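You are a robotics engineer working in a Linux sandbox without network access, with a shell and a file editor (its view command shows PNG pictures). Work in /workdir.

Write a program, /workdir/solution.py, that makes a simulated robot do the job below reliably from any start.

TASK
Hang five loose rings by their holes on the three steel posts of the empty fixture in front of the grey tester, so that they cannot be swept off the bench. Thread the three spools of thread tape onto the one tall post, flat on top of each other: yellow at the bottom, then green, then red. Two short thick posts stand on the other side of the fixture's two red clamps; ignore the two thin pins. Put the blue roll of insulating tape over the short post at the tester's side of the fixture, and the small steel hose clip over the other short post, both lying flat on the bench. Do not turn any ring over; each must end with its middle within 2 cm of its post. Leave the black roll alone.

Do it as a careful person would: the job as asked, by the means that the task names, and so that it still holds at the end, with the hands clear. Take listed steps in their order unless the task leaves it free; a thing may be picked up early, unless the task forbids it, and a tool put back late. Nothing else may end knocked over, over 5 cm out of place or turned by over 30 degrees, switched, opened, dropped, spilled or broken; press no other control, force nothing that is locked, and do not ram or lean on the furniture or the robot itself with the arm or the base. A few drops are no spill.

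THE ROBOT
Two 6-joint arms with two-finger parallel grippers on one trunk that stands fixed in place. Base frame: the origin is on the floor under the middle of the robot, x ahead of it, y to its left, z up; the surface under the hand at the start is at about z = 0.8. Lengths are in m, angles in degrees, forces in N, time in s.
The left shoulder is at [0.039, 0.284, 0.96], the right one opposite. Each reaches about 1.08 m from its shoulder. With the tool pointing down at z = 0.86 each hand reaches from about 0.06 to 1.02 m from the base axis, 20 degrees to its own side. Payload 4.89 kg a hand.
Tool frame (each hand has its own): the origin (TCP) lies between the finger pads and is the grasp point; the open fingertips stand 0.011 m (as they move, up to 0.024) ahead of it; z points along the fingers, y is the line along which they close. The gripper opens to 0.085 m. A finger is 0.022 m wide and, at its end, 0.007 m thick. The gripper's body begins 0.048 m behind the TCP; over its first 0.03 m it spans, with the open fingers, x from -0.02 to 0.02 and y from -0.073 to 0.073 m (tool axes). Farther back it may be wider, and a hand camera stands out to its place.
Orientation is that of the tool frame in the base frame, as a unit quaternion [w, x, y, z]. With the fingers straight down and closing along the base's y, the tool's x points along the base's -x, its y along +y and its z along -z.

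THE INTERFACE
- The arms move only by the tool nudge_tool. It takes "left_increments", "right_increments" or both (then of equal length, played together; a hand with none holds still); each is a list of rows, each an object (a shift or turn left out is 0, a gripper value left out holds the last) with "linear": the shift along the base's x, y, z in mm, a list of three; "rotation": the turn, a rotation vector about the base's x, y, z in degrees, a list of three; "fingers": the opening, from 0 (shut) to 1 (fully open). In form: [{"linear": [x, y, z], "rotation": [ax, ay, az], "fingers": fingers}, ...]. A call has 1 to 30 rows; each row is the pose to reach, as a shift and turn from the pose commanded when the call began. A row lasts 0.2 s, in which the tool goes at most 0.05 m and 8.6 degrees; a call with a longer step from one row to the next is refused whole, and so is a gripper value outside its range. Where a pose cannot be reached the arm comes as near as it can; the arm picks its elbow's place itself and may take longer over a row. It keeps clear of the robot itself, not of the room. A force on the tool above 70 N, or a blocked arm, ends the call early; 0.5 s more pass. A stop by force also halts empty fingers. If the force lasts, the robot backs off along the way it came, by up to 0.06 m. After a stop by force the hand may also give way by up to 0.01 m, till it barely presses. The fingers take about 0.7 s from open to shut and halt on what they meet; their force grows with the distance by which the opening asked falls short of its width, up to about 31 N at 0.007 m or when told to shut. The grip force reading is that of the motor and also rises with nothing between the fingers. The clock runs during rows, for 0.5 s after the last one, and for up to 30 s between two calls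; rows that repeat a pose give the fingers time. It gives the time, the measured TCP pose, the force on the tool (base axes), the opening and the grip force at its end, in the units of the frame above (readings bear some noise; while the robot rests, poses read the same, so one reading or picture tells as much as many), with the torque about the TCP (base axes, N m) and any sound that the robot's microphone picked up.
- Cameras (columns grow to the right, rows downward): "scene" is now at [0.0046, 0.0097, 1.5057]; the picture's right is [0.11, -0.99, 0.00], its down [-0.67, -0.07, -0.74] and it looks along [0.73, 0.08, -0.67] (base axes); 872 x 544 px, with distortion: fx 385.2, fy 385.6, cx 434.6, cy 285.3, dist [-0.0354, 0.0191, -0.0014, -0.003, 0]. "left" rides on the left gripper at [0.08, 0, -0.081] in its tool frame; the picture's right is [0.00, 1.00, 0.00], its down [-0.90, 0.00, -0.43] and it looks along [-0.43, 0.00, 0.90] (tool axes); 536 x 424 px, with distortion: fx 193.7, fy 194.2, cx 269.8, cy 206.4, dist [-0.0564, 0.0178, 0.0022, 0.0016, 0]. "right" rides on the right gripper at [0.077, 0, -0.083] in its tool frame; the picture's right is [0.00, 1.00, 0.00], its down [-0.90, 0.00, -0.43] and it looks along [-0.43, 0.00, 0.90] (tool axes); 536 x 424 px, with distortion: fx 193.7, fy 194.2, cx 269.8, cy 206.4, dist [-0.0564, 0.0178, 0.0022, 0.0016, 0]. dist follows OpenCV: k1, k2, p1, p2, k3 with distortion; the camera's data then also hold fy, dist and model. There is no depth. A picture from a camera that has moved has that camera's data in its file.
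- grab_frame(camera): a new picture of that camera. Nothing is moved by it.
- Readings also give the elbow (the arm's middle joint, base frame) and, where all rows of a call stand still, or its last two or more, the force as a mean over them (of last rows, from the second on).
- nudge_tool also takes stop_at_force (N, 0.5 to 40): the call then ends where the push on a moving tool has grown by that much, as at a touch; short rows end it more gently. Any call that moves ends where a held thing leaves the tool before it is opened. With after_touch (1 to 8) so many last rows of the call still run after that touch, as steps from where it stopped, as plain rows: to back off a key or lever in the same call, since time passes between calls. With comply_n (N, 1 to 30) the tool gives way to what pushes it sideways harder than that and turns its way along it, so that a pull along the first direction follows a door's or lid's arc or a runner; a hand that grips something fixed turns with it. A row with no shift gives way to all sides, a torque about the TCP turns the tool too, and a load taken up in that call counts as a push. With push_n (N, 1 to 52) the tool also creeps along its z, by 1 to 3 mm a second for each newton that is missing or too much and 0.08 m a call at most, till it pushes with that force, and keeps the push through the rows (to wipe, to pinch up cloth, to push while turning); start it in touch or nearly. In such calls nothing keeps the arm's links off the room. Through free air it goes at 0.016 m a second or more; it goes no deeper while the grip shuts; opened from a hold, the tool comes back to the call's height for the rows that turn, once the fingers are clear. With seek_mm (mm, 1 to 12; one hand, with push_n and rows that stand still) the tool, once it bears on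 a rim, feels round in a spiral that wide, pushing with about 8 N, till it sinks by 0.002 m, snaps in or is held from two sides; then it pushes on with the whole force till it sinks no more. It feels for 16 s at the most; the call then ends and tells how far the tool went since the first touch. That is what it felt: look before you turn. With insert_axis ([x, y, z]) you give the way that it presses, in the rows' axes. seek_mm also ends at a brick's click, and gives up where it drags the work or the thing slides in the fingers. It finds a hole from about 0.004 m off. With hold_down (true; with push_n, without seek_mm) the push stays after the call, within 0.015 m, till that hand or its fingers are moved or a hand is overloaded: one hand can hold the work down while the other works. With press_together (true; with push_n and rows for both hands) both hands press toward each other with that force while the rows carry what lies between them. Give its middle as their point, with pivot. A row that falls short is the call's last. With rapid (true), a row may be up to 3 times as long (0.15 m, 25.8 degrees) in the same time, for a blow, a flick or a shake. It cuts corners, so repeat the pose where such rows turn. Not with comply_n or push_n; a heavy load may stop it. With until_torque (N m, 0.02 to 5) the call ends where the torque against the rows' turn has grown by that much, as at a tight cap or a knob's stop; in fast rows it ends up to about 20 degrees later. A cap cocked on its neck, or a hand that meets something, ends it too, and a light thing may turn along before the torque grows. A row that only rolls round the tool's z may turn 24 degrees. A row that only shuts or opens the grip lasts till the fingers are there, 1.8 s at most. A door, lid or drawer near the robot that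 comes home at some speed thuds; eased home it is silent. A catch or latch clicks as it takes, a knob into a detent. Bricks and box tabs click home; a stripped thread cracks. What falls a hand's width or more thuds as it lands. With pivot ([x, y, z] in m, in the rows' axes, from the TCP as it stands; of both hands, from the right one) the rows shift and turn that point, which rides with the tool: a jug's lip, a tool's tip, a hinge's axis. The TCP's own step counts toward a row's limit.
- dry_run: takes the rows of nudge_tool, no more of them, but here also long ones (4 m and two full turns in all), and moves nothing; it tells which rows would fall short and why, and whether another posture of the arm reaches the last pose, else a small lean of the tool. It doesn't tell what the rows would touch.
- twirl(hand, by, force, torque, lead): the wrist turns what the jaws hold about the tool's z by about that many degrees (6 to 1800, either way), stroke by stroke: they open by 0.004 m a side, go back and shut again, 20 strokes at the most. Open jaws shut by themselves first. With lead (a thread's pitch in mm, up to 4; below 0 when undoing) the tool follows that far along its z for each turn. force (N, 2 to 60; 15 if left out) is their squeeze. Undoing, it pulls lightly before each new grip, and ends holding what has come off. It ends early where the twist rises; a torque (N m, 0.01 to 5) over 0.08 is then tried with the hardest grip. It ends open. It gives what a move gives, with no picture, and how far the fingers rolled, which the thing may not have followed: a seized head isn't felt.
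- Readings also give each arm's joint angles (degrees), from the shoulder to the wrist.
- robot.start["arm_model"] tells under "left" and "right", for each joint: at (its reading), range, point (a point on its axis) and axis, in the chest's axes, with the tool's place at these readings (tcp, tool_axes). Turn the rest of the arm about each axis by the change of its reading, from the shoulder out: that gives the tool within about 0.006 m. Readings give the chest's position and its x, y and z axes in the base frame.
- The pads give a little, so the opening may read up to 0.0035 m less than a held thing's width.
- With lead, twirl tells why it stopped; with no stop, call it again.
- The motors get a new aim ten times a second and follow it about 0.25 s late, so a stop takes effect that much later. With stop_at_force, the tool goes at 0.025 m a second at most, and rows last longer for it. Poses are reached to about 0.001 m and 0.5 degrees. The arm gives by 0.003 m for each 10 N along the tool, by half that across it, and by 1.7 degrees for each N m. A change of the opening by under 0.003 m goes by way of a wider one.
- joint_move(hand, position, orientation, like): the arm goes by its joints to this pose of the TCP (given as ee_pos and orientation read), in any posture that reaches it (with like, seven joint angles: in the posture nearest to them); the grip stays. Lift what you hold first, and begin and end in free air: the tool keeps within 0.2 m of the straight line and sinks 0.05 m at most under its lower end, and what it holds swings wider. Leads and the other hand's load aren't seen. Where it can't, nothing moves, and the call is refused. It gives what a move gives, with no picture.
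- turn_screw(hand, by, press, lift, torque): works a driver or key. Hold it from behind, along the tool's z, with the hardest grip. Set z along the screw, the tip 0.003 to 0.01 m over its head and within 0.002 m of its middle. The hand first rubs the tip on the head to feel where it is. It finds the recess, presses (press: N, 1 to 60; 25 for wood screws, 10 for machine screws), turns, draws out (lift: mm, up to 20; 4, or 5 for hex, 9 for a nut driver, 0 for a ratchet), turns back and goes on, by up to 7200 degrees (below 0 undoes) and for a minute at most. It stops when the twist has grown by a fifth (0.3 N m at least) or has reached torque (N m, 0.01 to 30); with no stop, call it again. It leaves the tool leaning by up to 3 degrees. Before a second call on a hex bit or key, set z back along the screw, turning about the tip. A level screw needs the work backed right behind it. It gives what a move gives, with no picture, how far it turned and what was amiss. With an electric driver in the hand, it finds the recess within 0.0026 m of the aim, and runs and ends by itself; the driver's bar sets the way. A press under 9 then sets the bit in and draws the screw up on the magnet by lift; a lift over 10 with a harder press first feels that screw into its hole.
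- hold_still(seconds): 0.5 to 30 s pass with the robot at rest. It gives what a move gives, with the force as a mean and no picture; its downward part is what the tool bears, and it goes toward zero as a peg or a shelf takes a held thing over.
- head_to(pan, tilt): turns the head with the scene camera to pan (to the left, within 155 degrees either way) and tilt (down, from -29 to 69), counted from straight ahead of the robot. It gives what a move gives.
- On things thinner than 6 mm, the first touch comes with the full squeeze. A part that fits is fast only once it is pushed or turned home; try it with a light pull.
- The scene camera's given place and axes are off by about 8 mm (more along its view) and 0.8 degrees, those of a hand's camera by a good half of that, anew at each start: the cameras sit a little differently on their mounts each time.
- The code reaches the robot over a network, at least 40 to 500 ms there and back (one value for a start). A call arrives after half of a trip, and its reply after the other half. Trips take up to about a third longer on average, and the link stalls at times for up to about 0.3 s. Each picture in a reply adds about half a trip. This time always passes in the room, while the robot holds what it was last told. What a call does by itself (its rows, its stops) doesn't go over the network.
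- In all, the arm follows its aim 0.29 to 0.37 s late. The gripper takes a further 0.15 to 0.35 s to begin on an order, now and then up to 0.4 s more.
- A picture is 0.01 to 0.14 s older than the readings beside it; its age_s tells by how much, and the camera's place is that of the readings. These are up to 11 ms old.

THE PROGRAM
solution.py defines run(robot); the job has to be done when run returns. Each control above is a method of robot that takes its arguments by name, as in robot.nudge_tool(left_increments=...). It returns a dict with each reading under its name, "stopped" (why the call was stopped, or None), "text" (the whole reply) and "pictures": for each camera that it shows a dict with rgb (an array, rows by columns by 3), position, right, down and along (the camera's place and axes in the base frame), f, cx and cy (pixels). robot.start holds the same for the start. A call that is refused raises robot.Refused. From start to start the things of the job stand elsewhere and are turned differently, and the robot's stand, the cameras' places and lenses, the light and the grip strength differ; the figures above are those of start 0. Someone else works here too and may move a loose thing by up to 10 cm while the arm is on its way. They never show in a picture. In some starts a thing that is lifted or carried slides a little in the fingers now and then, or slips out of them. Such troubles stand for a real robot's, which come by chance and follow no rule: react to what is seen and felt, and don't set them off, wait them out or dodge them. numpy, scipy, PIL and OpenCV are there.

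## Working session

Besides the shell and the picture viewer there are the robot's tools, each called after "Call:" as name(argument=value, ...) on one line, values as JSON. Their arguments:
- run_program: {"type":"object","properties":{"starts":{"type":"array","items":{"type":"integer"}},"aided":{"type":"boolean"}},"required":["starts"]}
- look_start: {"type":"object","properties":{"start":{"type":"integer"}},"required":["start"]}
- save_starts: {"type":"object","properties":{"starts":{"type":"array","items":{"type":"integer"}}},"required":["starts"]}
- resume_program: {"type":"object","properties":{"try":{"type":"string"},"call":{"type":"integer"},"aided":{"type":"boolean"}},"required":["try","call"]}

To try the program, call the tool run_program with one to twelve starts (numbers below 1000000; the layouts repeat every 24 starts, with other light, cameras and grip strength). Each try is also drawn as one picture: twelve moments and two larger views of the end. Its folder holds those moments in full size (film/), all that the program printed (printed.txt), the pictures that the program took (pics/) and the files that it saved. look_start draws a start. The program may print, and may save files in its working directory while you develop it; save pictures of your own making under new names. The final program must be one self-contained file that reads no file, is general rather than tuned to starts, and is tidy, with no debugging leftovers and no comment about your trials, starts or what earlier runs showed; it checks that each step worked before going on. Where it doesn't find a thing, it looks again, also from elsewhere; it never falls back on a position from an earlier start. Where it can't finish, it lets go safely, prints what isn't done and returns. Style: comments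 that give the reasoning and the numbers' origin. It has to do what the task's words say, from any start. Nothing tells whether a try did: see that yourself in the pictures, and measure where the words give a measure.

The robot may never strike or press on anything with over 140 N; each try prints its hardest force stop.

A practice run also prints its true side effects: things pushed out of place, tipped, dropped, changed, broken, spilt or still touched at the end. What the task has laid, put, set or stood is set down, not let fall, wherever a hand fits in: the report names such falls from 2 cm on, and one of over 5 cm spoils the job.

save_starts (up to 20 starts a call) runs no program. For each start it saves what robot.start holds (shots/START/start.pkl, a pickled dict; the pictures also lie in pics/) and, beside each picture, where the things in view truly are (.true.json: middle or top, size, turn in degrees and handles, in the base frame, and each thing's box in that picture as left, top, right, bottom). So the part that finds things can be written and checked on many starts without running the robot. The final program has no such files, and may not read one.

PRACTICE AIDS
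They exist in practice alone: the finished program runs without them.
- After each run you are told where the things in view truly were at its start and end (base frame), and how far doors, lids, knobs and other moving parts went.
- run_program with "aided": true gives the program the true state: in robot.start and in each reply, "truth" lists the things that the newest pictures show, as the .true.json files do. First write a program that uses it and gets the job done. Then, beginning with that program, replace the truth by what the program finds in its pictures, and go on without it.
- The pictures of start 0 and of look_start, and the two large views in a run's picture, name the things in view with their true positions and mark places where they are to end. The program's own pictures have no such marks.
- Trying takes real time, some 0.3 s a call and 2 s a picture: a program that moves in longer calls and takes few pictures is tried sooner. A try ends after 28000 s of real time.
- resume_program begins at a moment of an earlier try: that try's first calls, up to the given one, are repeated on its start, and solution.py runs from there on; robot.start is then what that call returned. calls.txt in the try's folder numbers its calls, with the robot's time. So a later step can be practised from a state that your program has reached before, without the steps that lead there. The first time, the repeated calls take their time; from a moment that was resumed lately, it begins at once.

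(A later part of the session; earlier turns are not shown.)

View /workdir/v/a.png

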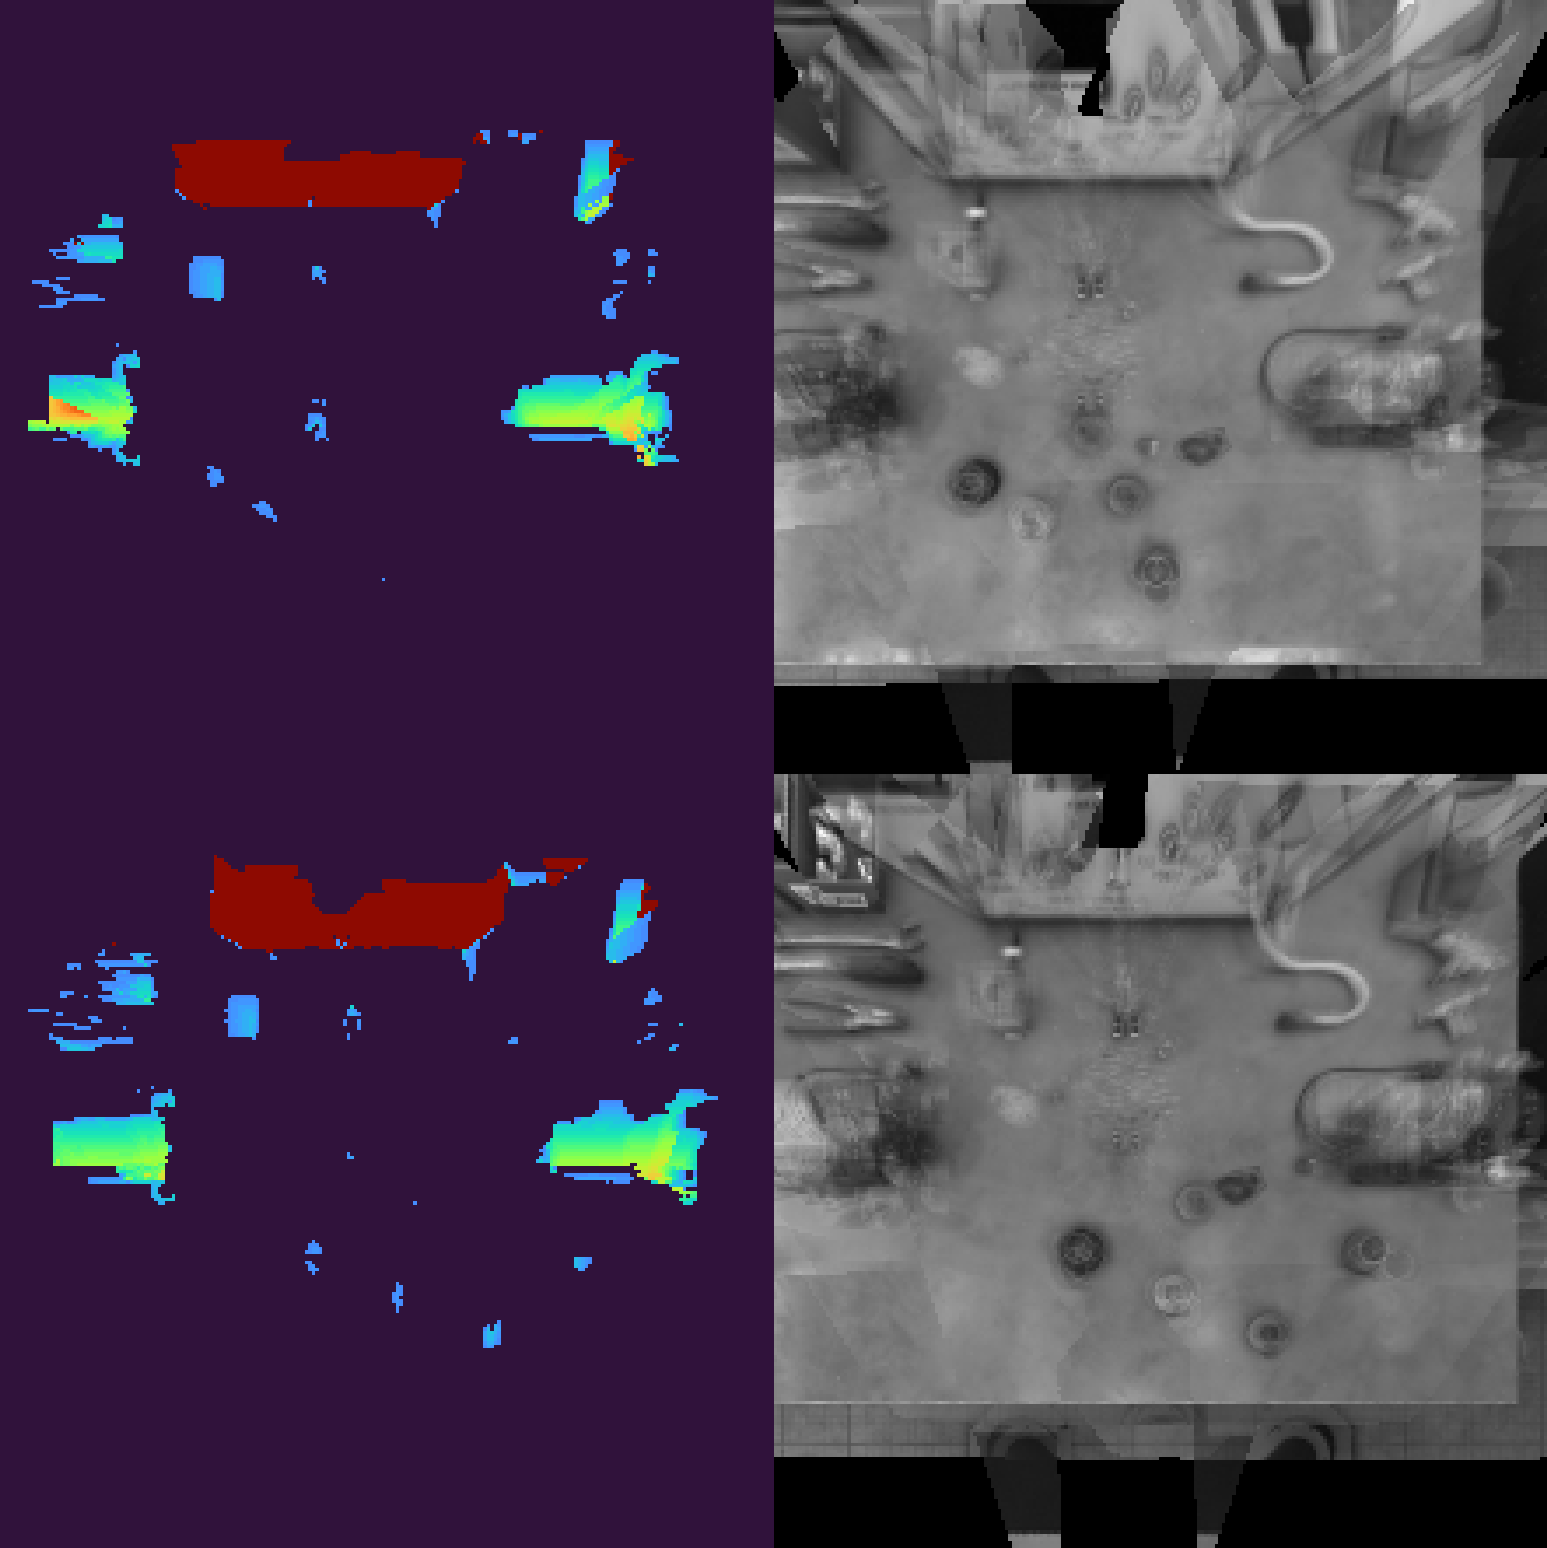

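View /workdir/v/k4.png

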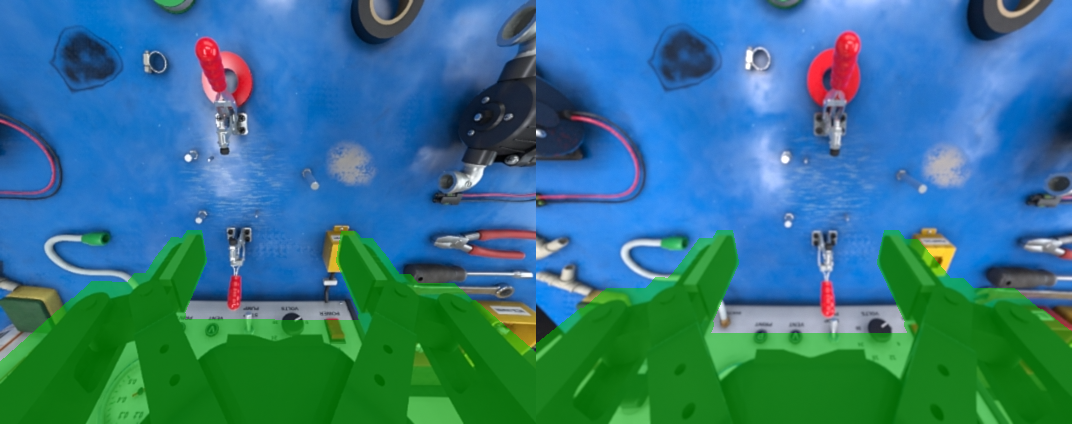

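```bash
cd /workdir; ls; ls src runs; cat src/p1_model.py
```

```text
cal2.py
cal3.py
cal_test.py
clamp_test.py
dev.py
grip_test.py
off1.py
pics
post_test.py
runs
shots
solution.py
src
start0
v
runs:
003_start0
004_start0
005_start23
005_start4
006_start0

src:
p1_model.py
p2_view.py
p3_find.py
"""Hang five rings on the posts of the test fixture.

The two hand cameras do all the looking. The program surveys the bench, finds the fixture by
its clamps, corrects each camera's mount on the bench's own texture, and maps what stands in
the way. Each ring is then gripped from outside, carried low, measured in the fingers, lowered
over its post until it bears, and looked at again once it is free.

Lengths are in metres and angles in degrees. A ring's place is the middle of its top face.
"""
import cv2
import numpy as np
from scipy import ndimage
from scipy.optimize import least_squares
from scipy.spatial import cKDTree
from scipy.spatial.transform import Rotation

UP = np.array([0.0, 0.0, 1.0])


class Trouble(Exception):
    """A step did not work; the text says what was seen or felt."""


# ------------------------------------------------------------------------------- shapes

def heading(angle):
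    """The level unit vector at this angle from the base's x."""
    return np.array([np.cos(np.radians(angle)), np.sin(np.radians(angle)), 0.0])


def turn(angle):
    """The matrix that turns about the vertical."""
    return np.array([heading(angle), heading(angle + 90), UP]).T


def wrap(angle):
    return (angle + 180) % 360 - 180


def spaced(low, high, step):
    return np.linspace(low, high, int(np.ceil(abs(high - low) / step)) + 1)


def block(xs, ys, zs, step=0.004):
    """Points on the surface of a box that spans these ranges."""
    grid = np.stack(np.meshgrid(*(spaced(*r, step) for r in (xs, ys, zs)), indexing="ij"), -1)
    skin = np.ones(grid.shape[:3], bool)
    skin[1:-1, 1:-1, 1:-1] = False
    return grid[skin]


def bar(start, end, across, width, thickness, step=0.004):
    """Points on a box from start to end, with its width along the unit vector `across`."""
    along = np.subtract(end, start)
    length = np.linalg.norm(along)
    axes = np.array([along / length, across, np.cross(along / length, across)])
    return start + block((0, length), (-width / 2, width / 2),
                         (-thickness / 2, thickness / 2), step) @ axes


def drum(radius, low, high, step=0.004):
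    """Points on the wall of an upright cylinder."""
    rim = [radius * heading(a) for a in spaced(0, 360, np.degrees(step / radius))]
    return np.vstack([rim + z * UP for z in spaced(low, high, step)])


# --------------------------------------------------------------------------- the things
# All sizes in this section were measured on the things in calibrated hand-camera pictures.

# The fixture's own frame lies on the bench midway between its clamps, with x toward the
# tester. Each post is given by the middle of its top.
POSTS = {"tall": (-0.019, 0.098, 0.055), "far": (0.044, -0.053, 0.020),
         "near": (-0.044, -0.053, 0.020)}
POST_RADIUS = 0.005
HANDLE = (0.129, 0.0, 0.072)  # the middle of the rear clamp's red handle
CLAMP_FOOT = (0.080, 0.0, 0.005)


def clamp_points():
    """The two open clamps and the two thin pins; one half is the other turned round."""
    y = (0, 1, 0)
    half = np.vstack([
        block((0.067, 0.094), (-0.021, 0.021), (0, 0.008)),  # foot with its screws
        block((0.067, 0.096), (-0.008, 0.008), (0, 0.030)),  # body
        bar((0.093, 0, 0.014), (0.116, 0, 0.052), y, 0.016, 0.020),  # lever
        bar((0.118, 0, 0.055), (0.141, 0, 0.087), y, 0.016, 0.024),  # handle
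        block((0.066, 0.082), (-0.007, 0.007), (0.030, 0.064)),  # raised arm
        block((0.054, 0.088), (-0.007, 0.007), (0.046, 0.064)),  # spindle
        drum(0.002, 0, 0.016) + (0.040, 0.029, 0)])  # thin pin
    return np.vstack([half, half @ turn(180).T])


class Ring:
    """A loose ring: its shape, its looks, and where it was last seen.

    `marks` are the circles on its top face that are measured: a radius, and whether the
    `tint` channel rises (+1) or falls (-1) outward there, or peaks (0).
    """

    def __init__(self, name, tint, radius, hole, height, marks, post=None, under=None):
        self.name, self.tint, self.marks = name, tint, marks
        self.radius, self.hole, self.height = radius, hole, height
        self.post, self.under = post, under
        self.is_clip = len(marks) == 1
        self.place = None
        self.yaw = 0.0  # the way from the clip's middle to its screw
        self.hung = False

    def body(self, yaw):
        """Points on its outside, from the middle of its top face."""
        points = np.vstack([drum(r, -self.height, 0) for r in (self.hole, self.radius)])
        if self.is_clip:
            points = np.vstack([points, block(*CLIP_SCREW, (-self.height, 0)) @ turn(yaw).T])
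        return points


CLIP_SCREW = ((0.0095, 0.0165), (-0.009, 0.013))  # screw and housing: outward, sideways


def make_rings():
    """The five rings in the order of the job, and the black roll that is only steered round."""
    spool = (0.027, 0.012, 0.015, [(0.012, 1), (0.027, -1)])
    roll = ("pale", 0.031, 0.0165, 0.019, [(0.0165, 1), (0.0205, -1)])  # marks: cardboard core
    yellow = Ring("yellow spool", "yellow", *spool, "tall")
    green = Ring("green spool", "green", *spool, "tall", yellow)
    red = Ring("red spool", "red", *spool, "tall", green)
    blue = Ring("blue roll", *roll, "far")
    clip = Ring("hose clip", "pale", 0.0095, 0.0088, 0.009, [(0.0092, 0)], "near")
    return [yellow, green, red, blue, clip, Ring("black roll", *roll)]


# -------------------------------------------------------------------------- the gripper

OPEN = 0.085
PAD_HALF_WIDTH = 0.011


def tip_ahead(gap):
    """How far the fingertips stand ahead of the TCP.

    They swing on 57.5 mm links, which gives the stated 11 mm when open and 24 mm when shut.
    """
    return np.sqrt(0.0575 ** 2 - (gap / 2 - 0.0055) ** 2) - 0.0331


def gripper_parts(gap):
    """The convex parts that the hand's own camera can see, as points in the tool frame.

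    The sizes are the stated ones, filled in from side views of the gripper.
    """
    y, tip, x = gap / 2, tip_ahead(gap), (1, 0, 0)
    pad = (-PAD_HALF_WIDTH, PAD_HALF_WIDTH)
    finger = [
        block(pad, (y, y + 0.007), (tip - 0.038, tip)),
        block(pad, (y + 0.007, y + 0.0135), (tip - 0.038, tip - 0.008), 0.007),
        block((-0.0135, 0.0135), (y, y + 0.016), (tip - 0.052, tip - 0.037), 0.007),
        block((-0.0135, 0.0135), (y + 0.016, y + 0.031), (tip - 0.057, tip - 0.042), 0.007),
        bar((0, y + 0.008, tip - 0.047), (0, 0.013, -0.077), x, 0.038, 0.013, 0.007),
        bar((0, y + 0.025, tip - 0.049), (0, 0.061, tip - 0.101), x, 0.027, 0.014, 0.007)]
    palm = block((-0.016, 0.016), (-0.042, 0.042), (-0.097, -0.048), 0.007)
    return finger + [part * (1, -1, 1) for part in finger] + [palm]


def hand_points(gap):
    """The whole hand in the tool frame: gripper, wrist, the box on its back, and camera."""
    return np.vstack(gripper_parts(gap) + [
        drum(0.038, -0.180, -0.097, 0.010),
        block((-0.053, -0.032), (-0.016, 0.016), (-0.122, -0.080), 0.007),
        block((0.037, 0.100), (-0.016, 0.016), (-0.122, -0.079), 0.007)])


def tool_axes(yaw, lean):
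    """The tool's orientation: fingers down, then leant toward `yaw`, camera trailing.

    The fingers always close along a level line, so a ring gripped flat stays flat at any yaw.
    """
    c, s = np.cos(np.radians(lean)), np.sin(np.radians(lean))
    return turn(yaw) @ np.array([[-c, 0, s], [0, 1, 0], [-s, 0, -c]])
```

```bash
cd /workdir; cat src/p2_view.py
```

```text
# ----------------------------------------------------------------------------- pictures

def ground_grid(middle, half, step, z):
    """A level square of points; rows run along the base's x and columns along its y."""
    line = np.arange(-round(half / step), round(half / step) + 1) * step
    return np.stack(np.broadcast_arrays(middle[0] + line[:, None], middle[1] + line, z), -1)


class View:
    """One picture from a hand camera, with the geometry to measure in it."""

    def __init__(self, picture, mount, tcp, axes, gap):
        self.picture, self.tcp, self.axes, self.gap = picture, tcp, axes, gap
        self.mount = mount  # shift and turn of the camera on its mount, shared by the hand
        self.frame = np.array([picture[k] for k in ("right", "down", "along")])
        # The stated principal point counts from the pixels' corners, OpenCV from their middles.
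        self.lens = np.array([[picture["f"], 0, picture["cx"] - 0.5],
                              [0, picture["fy"], picture["cy"] - 0.5], [0, 0, 1]])
        self.hidden = None
        self.mask_gripper()

    def camera(self, mount=None):
        mount = self.mount if mount is None else mount
        return (self.picture["position"] + mount[:3] @ self.frame,
                Rotation.from_rotvec(mount[3:]).as_matrix().T @ self.frame)

    def pixels(self, points, mount=None):
        eye, frame = self.camera(mount)
        local = (points - eye) @ frame.T
        depth = np.maximum(local[..., 2], 1e-3)  # what is behind the lens lands far outside
        x, y = (np.clip(local[..., i] / depth, -3, 3) for i in (0, 1))
        k1, k2, p1, p2, k3 = self.picture["dist"]
        r2 = x * x + y * y
        gain = 1 + r2 * (k1 + r2 * (k2 + r2 * k3))
        bent = np.stack([x * gain + 2 * p1 * x * y + p2 * (r2 + 2 * x * x),
                         y * gain + 2 * p2 * x * y + p1 * (r2 + 2 * y * y)], -1)
        return bent * self.lens.diagonal()[:2] + self.lens[:2, 2]

    def on_plane(self, points, origin, normal=UP, mount=None):
        """Slide points along their lines of sight onto a plane.

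        With `mount`, the same pixels are traced for that mount instead of the present one.
        """
        eye, frame = self.camera()
        sight = (points - eye) @ frame.T
        eye, frame = self.camera(mount)
        sight = sight @ frame
        return eye + sight * ((origin - eye) @ normal / (sight @ normal))[..., None]

    def mask_gripper(self):
        """Mark the pixels that the gripper covers; a mount 6 mm off moves them by 12 px."""
        mask = np.zeros(self.picture["rgb"].shape[:2], np.uint8)
        for part in gripper_parts(self.gap):
            outline = cv2.convexHull(self.pixels(self.tcp + part @ self.axes.T).astype(np.float32))
            cv2.fillConvexPoly(mask, outline.round().astype(np.int32), 1)
        grow = 3 if self.mount.any() else 25
        self.hidden = cv2.dilate(mask, np.ones((grow, grow), np.uint8)) > 0

    def channel(self, name):
        """One number a pixel that sets a kind of thing off against the blue bench."""
        r, g, b = np.moveaxis(self.picture["rgb"].astype(np.float32), -1, 0)
        if name == "yellow":
            return np.minimum(r, g) - b
        if name == "green":
            return g - np.maximum(r, b)
        if name == "red":
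            return r - np.maximum(g, b) - np.maximum(g - b, 0)
        if name == "pale":  # steel and cardboard; the bench is darkest in red
            return 0.7 * r + 0.3 * g
        if name == "grey":
            return (r + g + b) / 3
        blueness = (b - r) / (b + 20)  # bench 0.5 to 0.9, grey things under 0.2
        if name == "blue":
            return blueness
        bench = (blueness > 0.38) & (b > 75) & (b > g)
        return cv2.erode(bench.astype(np.float32), np.ones((3, 3), np.uint8))

    def sample(self, name, points):
        """A channel at a 2-D array of points; NaN where the camera does not see them."""
        image = np.where(self.hidden, np.float32("nan"), self.channel(name))
        where = self.pixels(points).astype(np.float32)
        return cv2.remap(image, where, None, cv2.INTER_LINEAR, borderValue=np.nan)

    def footprint(self, points):
        """The length on a level surface that a pixel covers there, in the worst direction."""
        offset = points - self.camera()[0]
        return (offset ** 2).sum(-1) / np.maximum(-offset[..., 2], 1e-3) / self.picture["f"]


def mean_seen(maps, fewest=1):
    """The mean over the views that see each point; 0 where too few do."""
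    total = count = 0
    for values in maps:
        total, count = total + np.nan_to_num(values), count + np.isfinite(values)
    return np.where(count >= fewest, total / np.maximum(count, 1), 0).astype(np.float32)


def correlate(image, templates, weight, faint):
    """Normalised correlation with each template; NaN where under 60 % of it is in view.

    Contrast as low as `faint` is taken for grain and scores little.
    """
    seen = np.isfinite(image)
    if not seen.any():
        return np.full((len(templates),) + image.shape, np.nan, np.float32)
    image = np.where(seen, image - np.median(image[seen]), 0).astype(np.float32)
    weight = (weight / weight.sum()).astype(np.float32)
    variance = cv2.filter2D(image ** 2, -1, weight) - cv2.filter2D(image, -1, weight) ** 2
    spread = np.sqrt(np.maximum(variance, 0) + faint ** 2)
    spread[cv2.filter2D(seen.astype(np.float32), -1, weight) < 0.6] = np.nan
    scores = []
    for template in templates:
        template = template - (template * weight).sum()
        kernel = template * weight / np.sqrt((template ** 2 * weight).sum())
        scores.append(cv2.filter2D(image, -1, kernel.astype(np.float32)) / spread)
    return np.array(scores)


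def peaks(score, apart, least):
    """The (row, column) of local maxima over `least`, best first."""
    found = np.argwhere((score == ndimage.maximum_filter(score, apart)) & (score > least))
    return sorted(map(tuple, found), key=lambda cell: -score[cell])


# -------------------------------------------------------------------- camera calibration

def match_texture(views, middle, search):
    """Pairs of points in two views that show the same patch of the bench near `middle`."""
    step, patch = 0.001, 11  # 23 mm patches hold a few scratches or specks
    grid = ground_grid(middle, 0.22, step, middle[2])
    images, usable = [], []
    for view in views:
        image = np.log(view.sample("pale", grid) + 20)
        seen = np.isfinite(image) & (view.footprint(grid) < 0.004)
        image = np.nan_to_num(image, nan=4.5)
        # Glare wanders with the viewpoint, but is smooth: keep the fine detail only.
        detail = cv2.GaussianBlur(image, (0, 0), 0.9) - cv2.GaussianBlur(image, (0, 0), 3)
        images.append(np.tanh(detail / 0.06))
        usable.append(cv2.erode(seen.astype(np.uint8), np.ones((29, 29)), borderValue=0))
    pairs, wide = [], patch + search
    for i, first in enumerate(images):
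        corners = cv2.goodFeaturesToTrack(first, 150, 0.003, 14, mask=usable[i], blockSize=15)
        corners = [] if corners is None else corners.reshape(-1, 2).astype(int)
        for j, second in enumerate(images):
            found = []
            for c, r in corners if j != i else ():
                if not (usable[j][r, c] and wide <= min(r, c) and max(r, c) < len(grid) - wide):
                    continue
                score = cv2.matchTemplate(
                    second[r - wide:r + wide + 1, c - wide:c + wide + 1],
                    first[r - patch:r + patch + 1, c - patch:c + patch + 1], cv2.TM_CCOEFF_NORMED)
                _, best, _, (u, v) = cv2.minMaxLoc(score)
                if best > 0.65 and 0 < min(u, v) and max(u, v) < 2 * search:
                    shift = [v + vertex(*score[v - 1:v + 2, u]) - search,
                             u + vertex(*score[v, u - 1:u + 2]) - search, 0]
                    found.append((grid[r, c], grid[r, c] + step * np.array(shift)))
            if found:
                pairs.append((views[i], views[j], *np.swapaxes(found, 0, 1)))
    return pairs


def vertex(before, peak, after):
    """Where the parabola through three samples tops, from the middle one."""
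    return 0.5 * (before - after) / min(before - 2 * peak + after, -1e-9)


def calibrate(views, middle):
    """Correct the views' common mount until they agree on the bench; tell whether they do.

    The stated mount is some 5 mm and half a degree off, more than the clip's play on its post.
    """
    def misses(mount):  # in pixels: lengths on the bench would reward a shrunken world
        return np.concatenate([
            b.pixels(a.on_plane(in_a, middle, mount=mount), mount) - b.pixels(in_b)
            for a, b, in_a, in_b in pairs]).ravel()

    shared = views[0].mount
    for search, scales in ((22, (3, 1, 0.3)), (4, (0.25,))):
        pairs, mount = match_texture(views, middle, search), shared.copy()
        if not pairs:
            return False
        for scale in scales:  # a robust loss drops what stands above the bench
            mount = least_squares(misses, mount, loss="cauchy", f_scale=scale, x_scale=0.001).x
        agree = np.linalg.norm(misses(mount).reshape(-1, 2), axis=1) < 0.6
        shared[:] = mount
        for view in views:
            view.mask_gripper()
    return agree.sum() > 100 and agree.mean() > 0.5 and np.linalg.norm(shared[:3]) < 0.025
```

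```bash
cd /workdir; cat src/p3_find.py
```

```text
# ------------------------------------------------------------------------ finding things

def find_fixture(views, bench):
    """Likely (origin, yaw) of the fixture, best first.

    It shows as two red handles at their height and distance, each with a steel foot, and bare
    bench between them; the other fixtures hold pumps. Its x is taken to point away from us.
    """
    step = 0.004
    grid = ground_grid((0.75, 0), 0.5, step, bench)
    red = mean_seen((np.clip(v.sample("red", grid + HANDLE[2] * UP) / 60, 0, 1) for v in views), 2)
    solid = mean_seen((1 - v.sample("bench", grid + CLAMP_FOOT[2] * UP) for v in views), 2)
    # A handle is a small red spot; red all round it would be a bin or the spool.
    handle = np.maximum(cv2.blur(red, (4, 4)) - cv2.blur(red, (15, 15)), 0)
    foot, bare = cv2.blur(solid, (6, 6)), 1 - cv2.blur(solid, (12, 12))
    clues = [(handle, HANDLE), (foot, CLAMP_FOOT), (bare, (0.02, 0.05, 0))]
    yaws = np.arange(-45, 46, 2.5)
    scores = np.array([np.prod([
        ndimage.shift(image, side * (turn(yaw) @ where)[:2] / step, order=1)
        for image, where in clues for side in (1, -1)], 0) for yaw in yaws])
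    return [(grid[cell], yaws[scores[:, cell[0], cell[1]].argmax()])
            for cell in peaks(scores.max(0), 15, 0.002)]


def find_post(views, guess, within):
    """The middle of a post's top near `guess`, or None: a pale disc that all views share."""
    step = 0.00025
    grid = ground_grid(guess, within + 0.009, step, guess[2])
    radius = np.linalg.norm(ground_grid((0, 0), 0.008, step, 0), axis=-1)
    disc = np.clip((POST_RADIUS - radius) / 0.002 + 0.4, 0, 1)
    score = mean_seen(correlate(view.sample("pale", grid), [disc], radius < 0.008, 8)[0]
                      for view in views)
    score[np.linalg.norm(grid - guess, axis=-1) > within] = 0
    best = np.unravel_index(score.argmax(), score.shape)
    return grid[best] if score[best] > 0.55 else None


def ring_templates(ring, step):
    """How a ring looks from straight above: (yaws, one template each, where they count)."""
    grid = ground_grid((0, 0), 0.022 if ring.is_clip else ring.marks[1][0] + 0.007, step, 0)
    radius = np.linalg.norm(grid, axis=-1)
    weight = radius <= grid[-1, 0, 0]

    def between(values, low, high):
        return np.clip(np.minimum(values - low, high - values) / (1.5 * step) + 0.5, 0, 1)

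    if not ring.is_clip:
        return [0.0], [between(radius, ring.marks[0][0], ring.marks[1][0])], weight
    # The clip: a shaded hole, a thin bright rim, and the bright screw at one side.
    band = 0.5 * between(radius, 0.0084, 0.0100) - 0.5 * between(radius, -1, 0.008)
    yaws, templates = np.arange(-180, 180, 15.0), []
    for yaw in yaws:
        local = grid @ turn(yaw)
        screw = between(local[..., 0], *CLIP_SCREW[0]) * between(local[..., 1], *CLIP_SCREW[1])
        templates.append(np.maximum(band, screw) + np.minimum(band, 0))
    return yaws, templates, weight


def spot_ring(ring, views, guess, within):
    """Rough (place, yaw, score) of what looks like this ring near `guess`, best first."""
    step = (0.0007 if within < 0.05 else 0.0014) if ring.is_clip else 0.002
    grid = ground_grid(guess, within + 0.035, step, guess[2])
    yaws, templates, weight = ring_templates(ring, step)

    def score_in(view):
        image = view.sample("grey" if ring.is_clip else ring.tint, grid)
        if ring.tint != "pale":  # even out the colour, which glare bleaches in places
            image = np.clip(image, 0, 45)
        image[view.footprint(grid) > (0.0035 if ring.is_clip else 0.006)] = np.nan
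        return correlate(image, templates, weight, 6)

    scores = mean_seen(score_in(view) for view in views)
    best = np.where(np.linalg.norm(grid - guess, axis=-1) <= within, scores.max(0), 0)
    return [(grid[cell], yaws[scores[:, cell[0], cell[1]].argmax()], best[cell])
            for cell in peaks(best, int(0.02 / step), 0.4)]


def tilted(tilt):
    """The axes of a ring whose top is tilted by this level rotation vector (radians)."""
    return Rotation.from_rotvec([tilt[0], tilt[1], 0]).as_matrix()


def trace_marks(ring, view, place, tilt, search):
    """Points on a ring's marks found along 48 spokes: (points, radii, spokes in view)."""
    spokes = np.array([heading(a) for a in np.arange(0, 360, 7.5)]) @ tilted(tilt).T
    step = 0.0002
    blur = 0.8 * np.linalg.norm(place - view.camera()[0]) / view.picture["f"] / step  # 0.8 px
    pad = int(3 * blur) + 1
    offsets = np.arange(-round(search / step) - pad, round(search / step) + pad + 1) * step
    points, radii, in_view = [np.empty((0, 3))], [[]], 0
    for radius, kind in ring.marks:
        rays = place + spokes[:, None] * (radius + offsets)[:, None]
        values = view.sample(ring.tint, rays)
        if kind:
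            response = kind * blur * ndimage.gaussian_filter1d(values, blur, order=1, truncate=3)
        else:
            response = (ndimage.gaussian_filter1d(values, 0.5 * blur, truncate=3)
                        - ndimage.gaussian_filter1d(values, 1.5 * blur, truncate=2))
        response = response[:, pad:-pad]
        in_view += np.isfinite(response[:, response.shape[1] // 2]).sum()
        response = np.nan_to_num(response)
        best, rows = response.argmax(1), np.arange(len(spokes))
        good = (response[rows, best] > 3) & (best > 0) & (best < response.shape[1] - 1)  # grain: 1
        points.append(rays[rows, best + pad][good])
        radii.append(np.full(good.sum(), radius))
    return np.vstack(points), np.concatenate(radii), in_view


FLAT = (1, 1, 1e-5, 1e-4, 1e-4)  # priors for a ring that is known to lie flat at its height
LOOSE = (1, 1, 0.01, 0.3, 0.3)


def fit_ring(ring, views, guess, freedom=FLAT, tilt=(0, 0)):
    """Fit a ring's marks in the views: (place, tilt, the share of its outline that fits).

    `freedom` says how far x, y, z (m) and the two tilts (radians) may well be from the guess.
    """
    start = np.r_[guess, tilt]

    def misses(pose):  # in units of a third of a pixel, about the scatter of a traced point
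        normal, parts = tilted(pose[3:])[:, 2], []
        for view, (points, radii, _) in zip(views, traced):
            spokes = view.on_plane(points, pose[:3], normal) - pose[:3]
            length = np.linalg.norm(spokes, axis=1)
            ends = [view.pixels(pose[:3] + spokes * scale[:, None])
                    for scale in (radii / length, np.ones_like(length))]
            parts.append(3 * np.sign(length - radii) * np.linalg.norm(ends[1] - ends[0], axis=1))
        return np.concatenate(parts)

    def cost(pose):  # the traced points get a Cauchy loss, the priors a plain one
        miss = misses(pose)
        return np.r_[np.sign(miss) * np.sqrt(2 * np.log1p(miss ** 2 / 2)), (pose - start) / freedom]

    pose = start
    for search in (0.0035, 0.0025, 0.002):
        traced = [trace_marks(ring, view, pose[:3], pose[3:], search) for view in views]
        if sum(len(points) for points, _, _ in traced) < 12:
            return pose[:3], pose[3:], 0.0
        pose = least_squares(cost, pose, x_scale=(1, 1, 1, 40, 40), method="lm").x
    in_view = max(sum(count for _, _, count in traced), 24 * len(ring.marks))
    return pose[:3], pose[3:], (np.abs(misses(pose)) < 2.5).sum() / in_view


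def screw_yaw(view, place):
    """The way from the clip's middle to its screw, and how well the screw shows there."""
    out, side = np.meshgrid(spaced(0.0105, 0.021, 0.0005), spaced(-0.018, 0.018, 0.0005))
    local = np.stack([out.ravel(), side.ravel(), np.full(out.size, -0.001)], -1)
    (near, far), (left, right) = CLIP_SCREW
    screw = ((out < far) & (out > near) & (side > left) & (side < right)).ravel()
    yaws = np.arange(-180, 180, 2.0)
    steel = -view.sample("blue", place + np.array([local @ turn(yaw).T for yaw in yaws]))
    pale = view.sample("pale", place + np.array([local @ turn(yaw).T for yaw in yaws]))
    looks = np.nan_to_num(np.clip(steel + 0.45, 0, 0.35) / 0.35 * np.clip(pale / 110, 0, 1))
    score = looks[:, screw].mean(1) - looks[:, ~screw].mean(1)
    return yaws[score.argmax()], score.max()


def is_blue(view, place):
    """Whether the tape round a roll's core is blue rather than black."""
    tape = view.sample("blue", place + drum(0.0255, 0, 0)[None])
    return np.isfinite(tape).any() and np.nanmedian(tape) > 0.24


def map_heights(views, grid):
    """The height of whatever stands 4 cm or more over each point of the bench.

    A spot in the air is free if some view sees bare bench through it. Lower things cannot be
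    told from stains this way, but the hand travels above them and comes down by feel.
    """
    bare = [view.sample("bench", grid) for view in views]
    outline = cv2.convexHull(cv2.findNonZero((mean_seen(bare) > 0.9).astype(np.uint8)))
    on_bench = cv2.erode(cv2.fillConvexPoly(np.zeros(grid.shape[:2], np.uint8), outline, 1),
                         np.ones((7, 7), np.uint8), borderValue=0) > 0
    step = grid[1, 0, 0] - grid[0, 0, 0]
    heights, standing = np.zeros(grid.shape[:2]), on_bench.copy()
    for height in np.arange(0.04, 0.25, 0.005):
        spots, witnesses = grid + height * UP, 0
        for view in views:
            if view.camera()[0][2] < spots[0, 0, 2] + 0.03:
                continue
            through = view.sample("bench", spots)
            standing &= ~(through > 0.99)
            if not heights.any():  # sights that end beside the bench prove nothing
                ends = (view.on_plane(spots, grid[0, 0]) - grid[0, 0])[..., :2] / step
                witnesses += np.isfinite(through) & ndimage.map_coordinates(
                    on_bench, np.moveaxis(ends, -1, 0), order=0)
        if not heights.any():
            standing &= witnesses >= 2
        heights[standing] = height + 0.005
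    return heights
```

```bash
cd /workdir; cat dev.py; cat off1.py; cat solution.py
```

```text
import cv2,numpy as np,pickle
def pics(path):
    P=[list(r['pictures'].values())[0] for r in pickle.load(open(path,'rb'))]
    return [dict(p,cx=p['cx']-.5,cy=p['cy']-.5) for p in P]
def crop(rgb,u,v,h=40,s=6):
    a=cv2.copyMakeBorder(rgb[:,:,::-1],h,h,h,h,cv2.BORDER_CONSTANT)
    u=int(u);v=int(v)
    return cv2.resize(a[v:v+2*h,u:u+2*h],None,fx=s,fy=s,interpolation=cv2.INTER_CUBIC)
def grid(ims,n,name):
    ims=list(ims)
    while len(ims)%n: ims.append(ims[0]*0)
    cv2.imwrite(name,np.vstack([np.hstack(ims[i:i+n]) for i in range(0,len(ims),n)]))
from scipy.spatial.transform import Rotation as Rot
def project(p,X,c=None):
    R=np.array([p['right'],p['down'],p['along']]); t=np.array(p['position'])
    Y=(np.asarray(X,float)-t)@R.T
    if c is not None: Y=(Y-c[:3])@Rot.from_rotvec(c[3:6]).as_matrix()
    x=Y[...,0]/Y[...,2]; y=Y[...,1]/Y[...,2]; k1,k2,p1,p2,k3=p['dist']; r=x*x+y*y
    g=1+k1*r+k2*r*r+k3*r**3
    xd=x*g+2*p1*x*y+p2*(r+2*x*x); yd=y*g+p1*(r+2*y*y)+2*p2*x*y
    return np.stack([p['f']*xd+p['cx'],p['fy']*yd+p['cy']],-1)
def top(p,c,z,half,res,cal=None):
    g=np.arange(-half,half,res)+res/2
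    X=np.stack(np.broadcast_arrays(c[0]-g[:,None],c[1]-g[None,:],z),-1)
    uv=project(p,X,cal).astype(np.float32)
    return cv2.remap(p['rgb'][:,:,::-1],uv[...,0],uv[...,1],cv2.INTER_CUBIC)
import json
def start(s):
    d=pickle.load(open(f'shots/{s}/start.pkl','rb')); th={}
    for c in ['scene','left','right']:
        for t in json.load(open(f'shots/{s}/pics/000_{c}.true.json'))['things']:
            th[(t['name'],tuple(t.get('centre',t.get('top'))))]=t
    return d,list(th.values())
import time,pickle,sys
exec(''.join(open(f'src/{n}.py').read() for n in ('p1_model','p2_view','p3_find')))
np.set_printoptions(suppress=True,precision=4,linewidth=200)
from dev import grid as montage
def quat(q): return Rotation.from_quat(q[1:]+q[:1]).as_matrix()
for s in (4,23):
    L=pickle.load(open(f'runs/005_start{s}/log.pkl','rb'))
    mounts={h:np.zeros(6) for h in ('left','right')}; V={h:[] for h in mounts}
    for r in L[1:]:
        h=list(r['pictures'])[0]
        V[h].append(View(r['pictures'][h],mounts[h],np.array(r[h+'_ee_pos']),quat(r[h+'_orientation']),r[h+'_finger_gap']))
    t=time.time(); fx=find_fixture(V['left'][:3]+V['right'][:3],0.8); print(fx,time.time()-t)
    F,yaw=fx[0]
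    for h in V:
        V[h]=[V[h][i] for i in (0,1,3,4,6,8,10)]
        t=time.time(); print(calibrate(V[h],F),mounts[h][:3]*1000,np.degrees(mounts[h][3:]),time.time()-t)
        for n,p in POSTS.items(): print(n,find_post(V[h][3:],F+turn(yaw)@p,0.02))
    A=V['left']+V['right']
    for ring in make_rings():
        t=time.time(); c=spot_ring(ring,A,np.array([0.62,0,0.8+ring.height]),0.5); print(ring.name,time.time()-t)
        for p,y,sc in c[:3]:
            v=min(A,key=lambda v:v.footprint(p)+(0 if np.isfinite(v.sample('pale',p+drum(ring.radius,0,0)[None])).all() else 1))
            print('   ',p,y,round(float(sc),2),fit_ring(ring,[v],p),is_blue(v,p),screw_yaw(v,p) if ring.is_clip else '')
    t=time.time(); g=ground_grid((0.7,0),0.55,0.005,0.8); H=map_heights(A,g); print(time.time()-t)
    im=np.nan_to_num(mean_seen([v.sample('grey',g) for v in A]))
    cv2.imwrite(f'v/h{s}.png',cv2.resize(np.hstack([cv2.applyColorMap((H*1000).astype(np.uint8),cv2.COLORMAP_TURBO)[::-1,::-1],np.dstack([im.astype(np.uint8)]*3)[::-1,::-1]]),None,fx=3.5,fy=3.5,interpolation=0))
    montage([np.where(v.hidden[...,None],v.picture['rgb'][...,::-1]//2+np.uint8([0,100,0]),v.picture['rgb'][...,::-1]) for v in (A[3],A[10])],2,f'v/k{s}.png')
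cv2.imwrite('v/a.png',np.vstack([cv2.imread(f'v/h{s}.png') for s in (4,23)]))
import numpy as np, pickle, time
from scipy.spatial.transform import Rotation as Rot
def quat(q): return Rot.from_quat([q[1],q[2],q[3],q[0]])
DOWN=Rot.from_quat([0,1,0,0])
def ori(yaw,lean=0): return Rot.from_euler('z',yaw,degrees=True)*Rot.from_euler('y',-lean,degrees=True)*DOWN
def run(robot):
    last=[robot.start]; log=[]
    def go(h,p,R,f=None,tag=None,hold=1,pr=True,step=30,cam=None,**kw):
        p0=np.array(last[0][h+'_ee_pos']); R0=quat(last[0][h+'_orientation'])
        d=(np.array(p)-p0)*1000; rv=(R*R0.inv()).as_rotvec(degrees=True)
        n=int(max(np.linalg.norm(d)/step,np.linalg.norm(rv)/7))+1
        rows=[{'linear':list(d*(i+1)/n),'rotation':list(rv*(i+1)/n)} for i in range(n)]
        if f is not None:
            for r in rows: r['fingers']=f
        rows+= [rows[-1]]*hold
        r=robot.nudge_tool(**{h+'_increments':rows},**kw); last[0]=r
        if pr or r['stopped']: print(h,np.round(p,4),r['t'],((np.array(r[h+'_ee_pos'])-p)*1000).round(1),r[h+'_ft_force'],r[h+'_finger_gap'],r[h+'_grasp_force'],r['stopped'])
        if tag: snap(cam or h,tag)
        return r
    def grip(h,f,tag=None,cam=None):
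        r=robot.nudge_tool(**{h+'_increments':[{'fingers':f}]}); last[0]=r
        print('grip',f,r['t'],r[h+'_ee_pos'],r[h+'_ft_force'],r[h+'_finger_gap'],r[h+'_grasp_force'],r['stopped'])
        if tag: snap(cam or h,tag)
    def snap(h,tag):
        r=dict(last[0]); g=robot.grab_frame(camera=h); r['pictures']=g['pictures']; r['truth']=g['truth']; r['tag']=tag; log.append(r)
    go('right',[0.5,-0.35,1.08],ori(0))
    last[0]=robot.head_to(pan=0,tilt=15)
    go('left',[0.42,0.02,1.35],ori(0),tag='g',cam='scene')
    grip('left',0.7,'g','scene'); grip('left',0.25,'g','scene')
    go('left',[0.42,0.02,1.35],ori(-90),tag='g',cam='scene')
    go('left',[0.42,0.02,1.35],ori(-180),tag='g',cam='scene')
    go('left',[0.42,0.02,1.35],ori(-90))
    go('left',[0.5,0.35,1.08],ori(0))
    for h,s in (('left',1),('right',-1)):
        grip(h,0)
        for xy in ([0.55,0.03],[0.48,0.2*s]):
            go(h,xy+[0.84],ori(0)); go(h,xy+[0.83],ori(0))
            r=go(h,xy+[0.815],ori(0),step=0.6,stop_at_force=3); print(r[h+'_ee_pos'],r['text'][:300])
            r=robot.hold_still(seconds=1); last[0]=r; print(r[h+'_ee_pos'],r[h+'_mean force'])
            go(h,xy+[0.88],ori(0))
        if s>0:
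            grip(h,0.85)
            go(h,[0.634,0.164,0.88],ori(-80),tag='spool'); go(h,[0.634,0.164,0.823],ori(-80),tag='spool')
            grip(h,0,'spool'); go(h,[0.634,0.164,0.89],ori(-80),tag='spool')
            go(h,[0.842,0.148,0.89],ori(-20),tag='spool')
            go(h,[0.842,0.148,0.85],ori(-20),stop_at_force=3,step=4,tag='spool')
            go(h,[0.842,0.148,0.821],ori(-20),stop_at_force=3,step=1.5,tag='spool')
            grip(h,0.8,'spool'); go(h,[0.842,0.148,0.9],ori(-20),tag='spool')
        else:
            grip(h,0.45)
            go(h,[0.693,-0.128,0.88],ori(37),tag='clip'); go(h,[0.691,-0.129,0.8265],ori(37),tag='clip')
            grip(h,0,'clip'); go(h,[0.691,-0.129,0.86],ori(37),tag='clip')
            go(h,[0.817,-0.06,0.86],ori(80),tag='clip')
            go(h,[0.817,-0.004,0.853],ori(80),tag='clip')
            go(h,[0.817,-0.004,0.8255],ori(80),stop_at_force=3,step=1.2,tag='clip')
            grip(h,0.35,'clip'); go(h,[0.817,-0.004,0.88],ori(80),tag='clip'); grip(h,1,'clip')
            go(h,[0.8,-0.05,0.95],ori(40))
            go(h,[0.521,-0.113,0.9],ori(30,15),tag='blue');  go(h,[0.521,-0.113,0.824],ori(30,15),tag='blue')
            grip(h,0,'blue'); go(h,[0.521,-0.113,0.87],ori(30,15),tag='blue')
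            go(h,[0.85,-0.1,0.87],ori(50,15));go(h,[0.904,-0.003,0.855],ori(50,15),tag='blue')
            go(h,[0.904,-0.003,0.823],ori(50,15),stop_at_force=3,step=1.5,tag='blue')
            grip(h,0.87,'blue'); go(h,[0.89,-0.02,0.88],ori(50,15),tag='blue')
            go(h,[0.8,-0.05,0.95],ori(40),tag='blue')
        p=last[0][h+'_ee_pos']; go(h,p[:2]+[0.96],quat(last[0][h+'_orientation']))
        go(h,[0.5,s*0.35,1.08],ori(0))
    pickle.dump(log,open('log.pkl','wb'))
```

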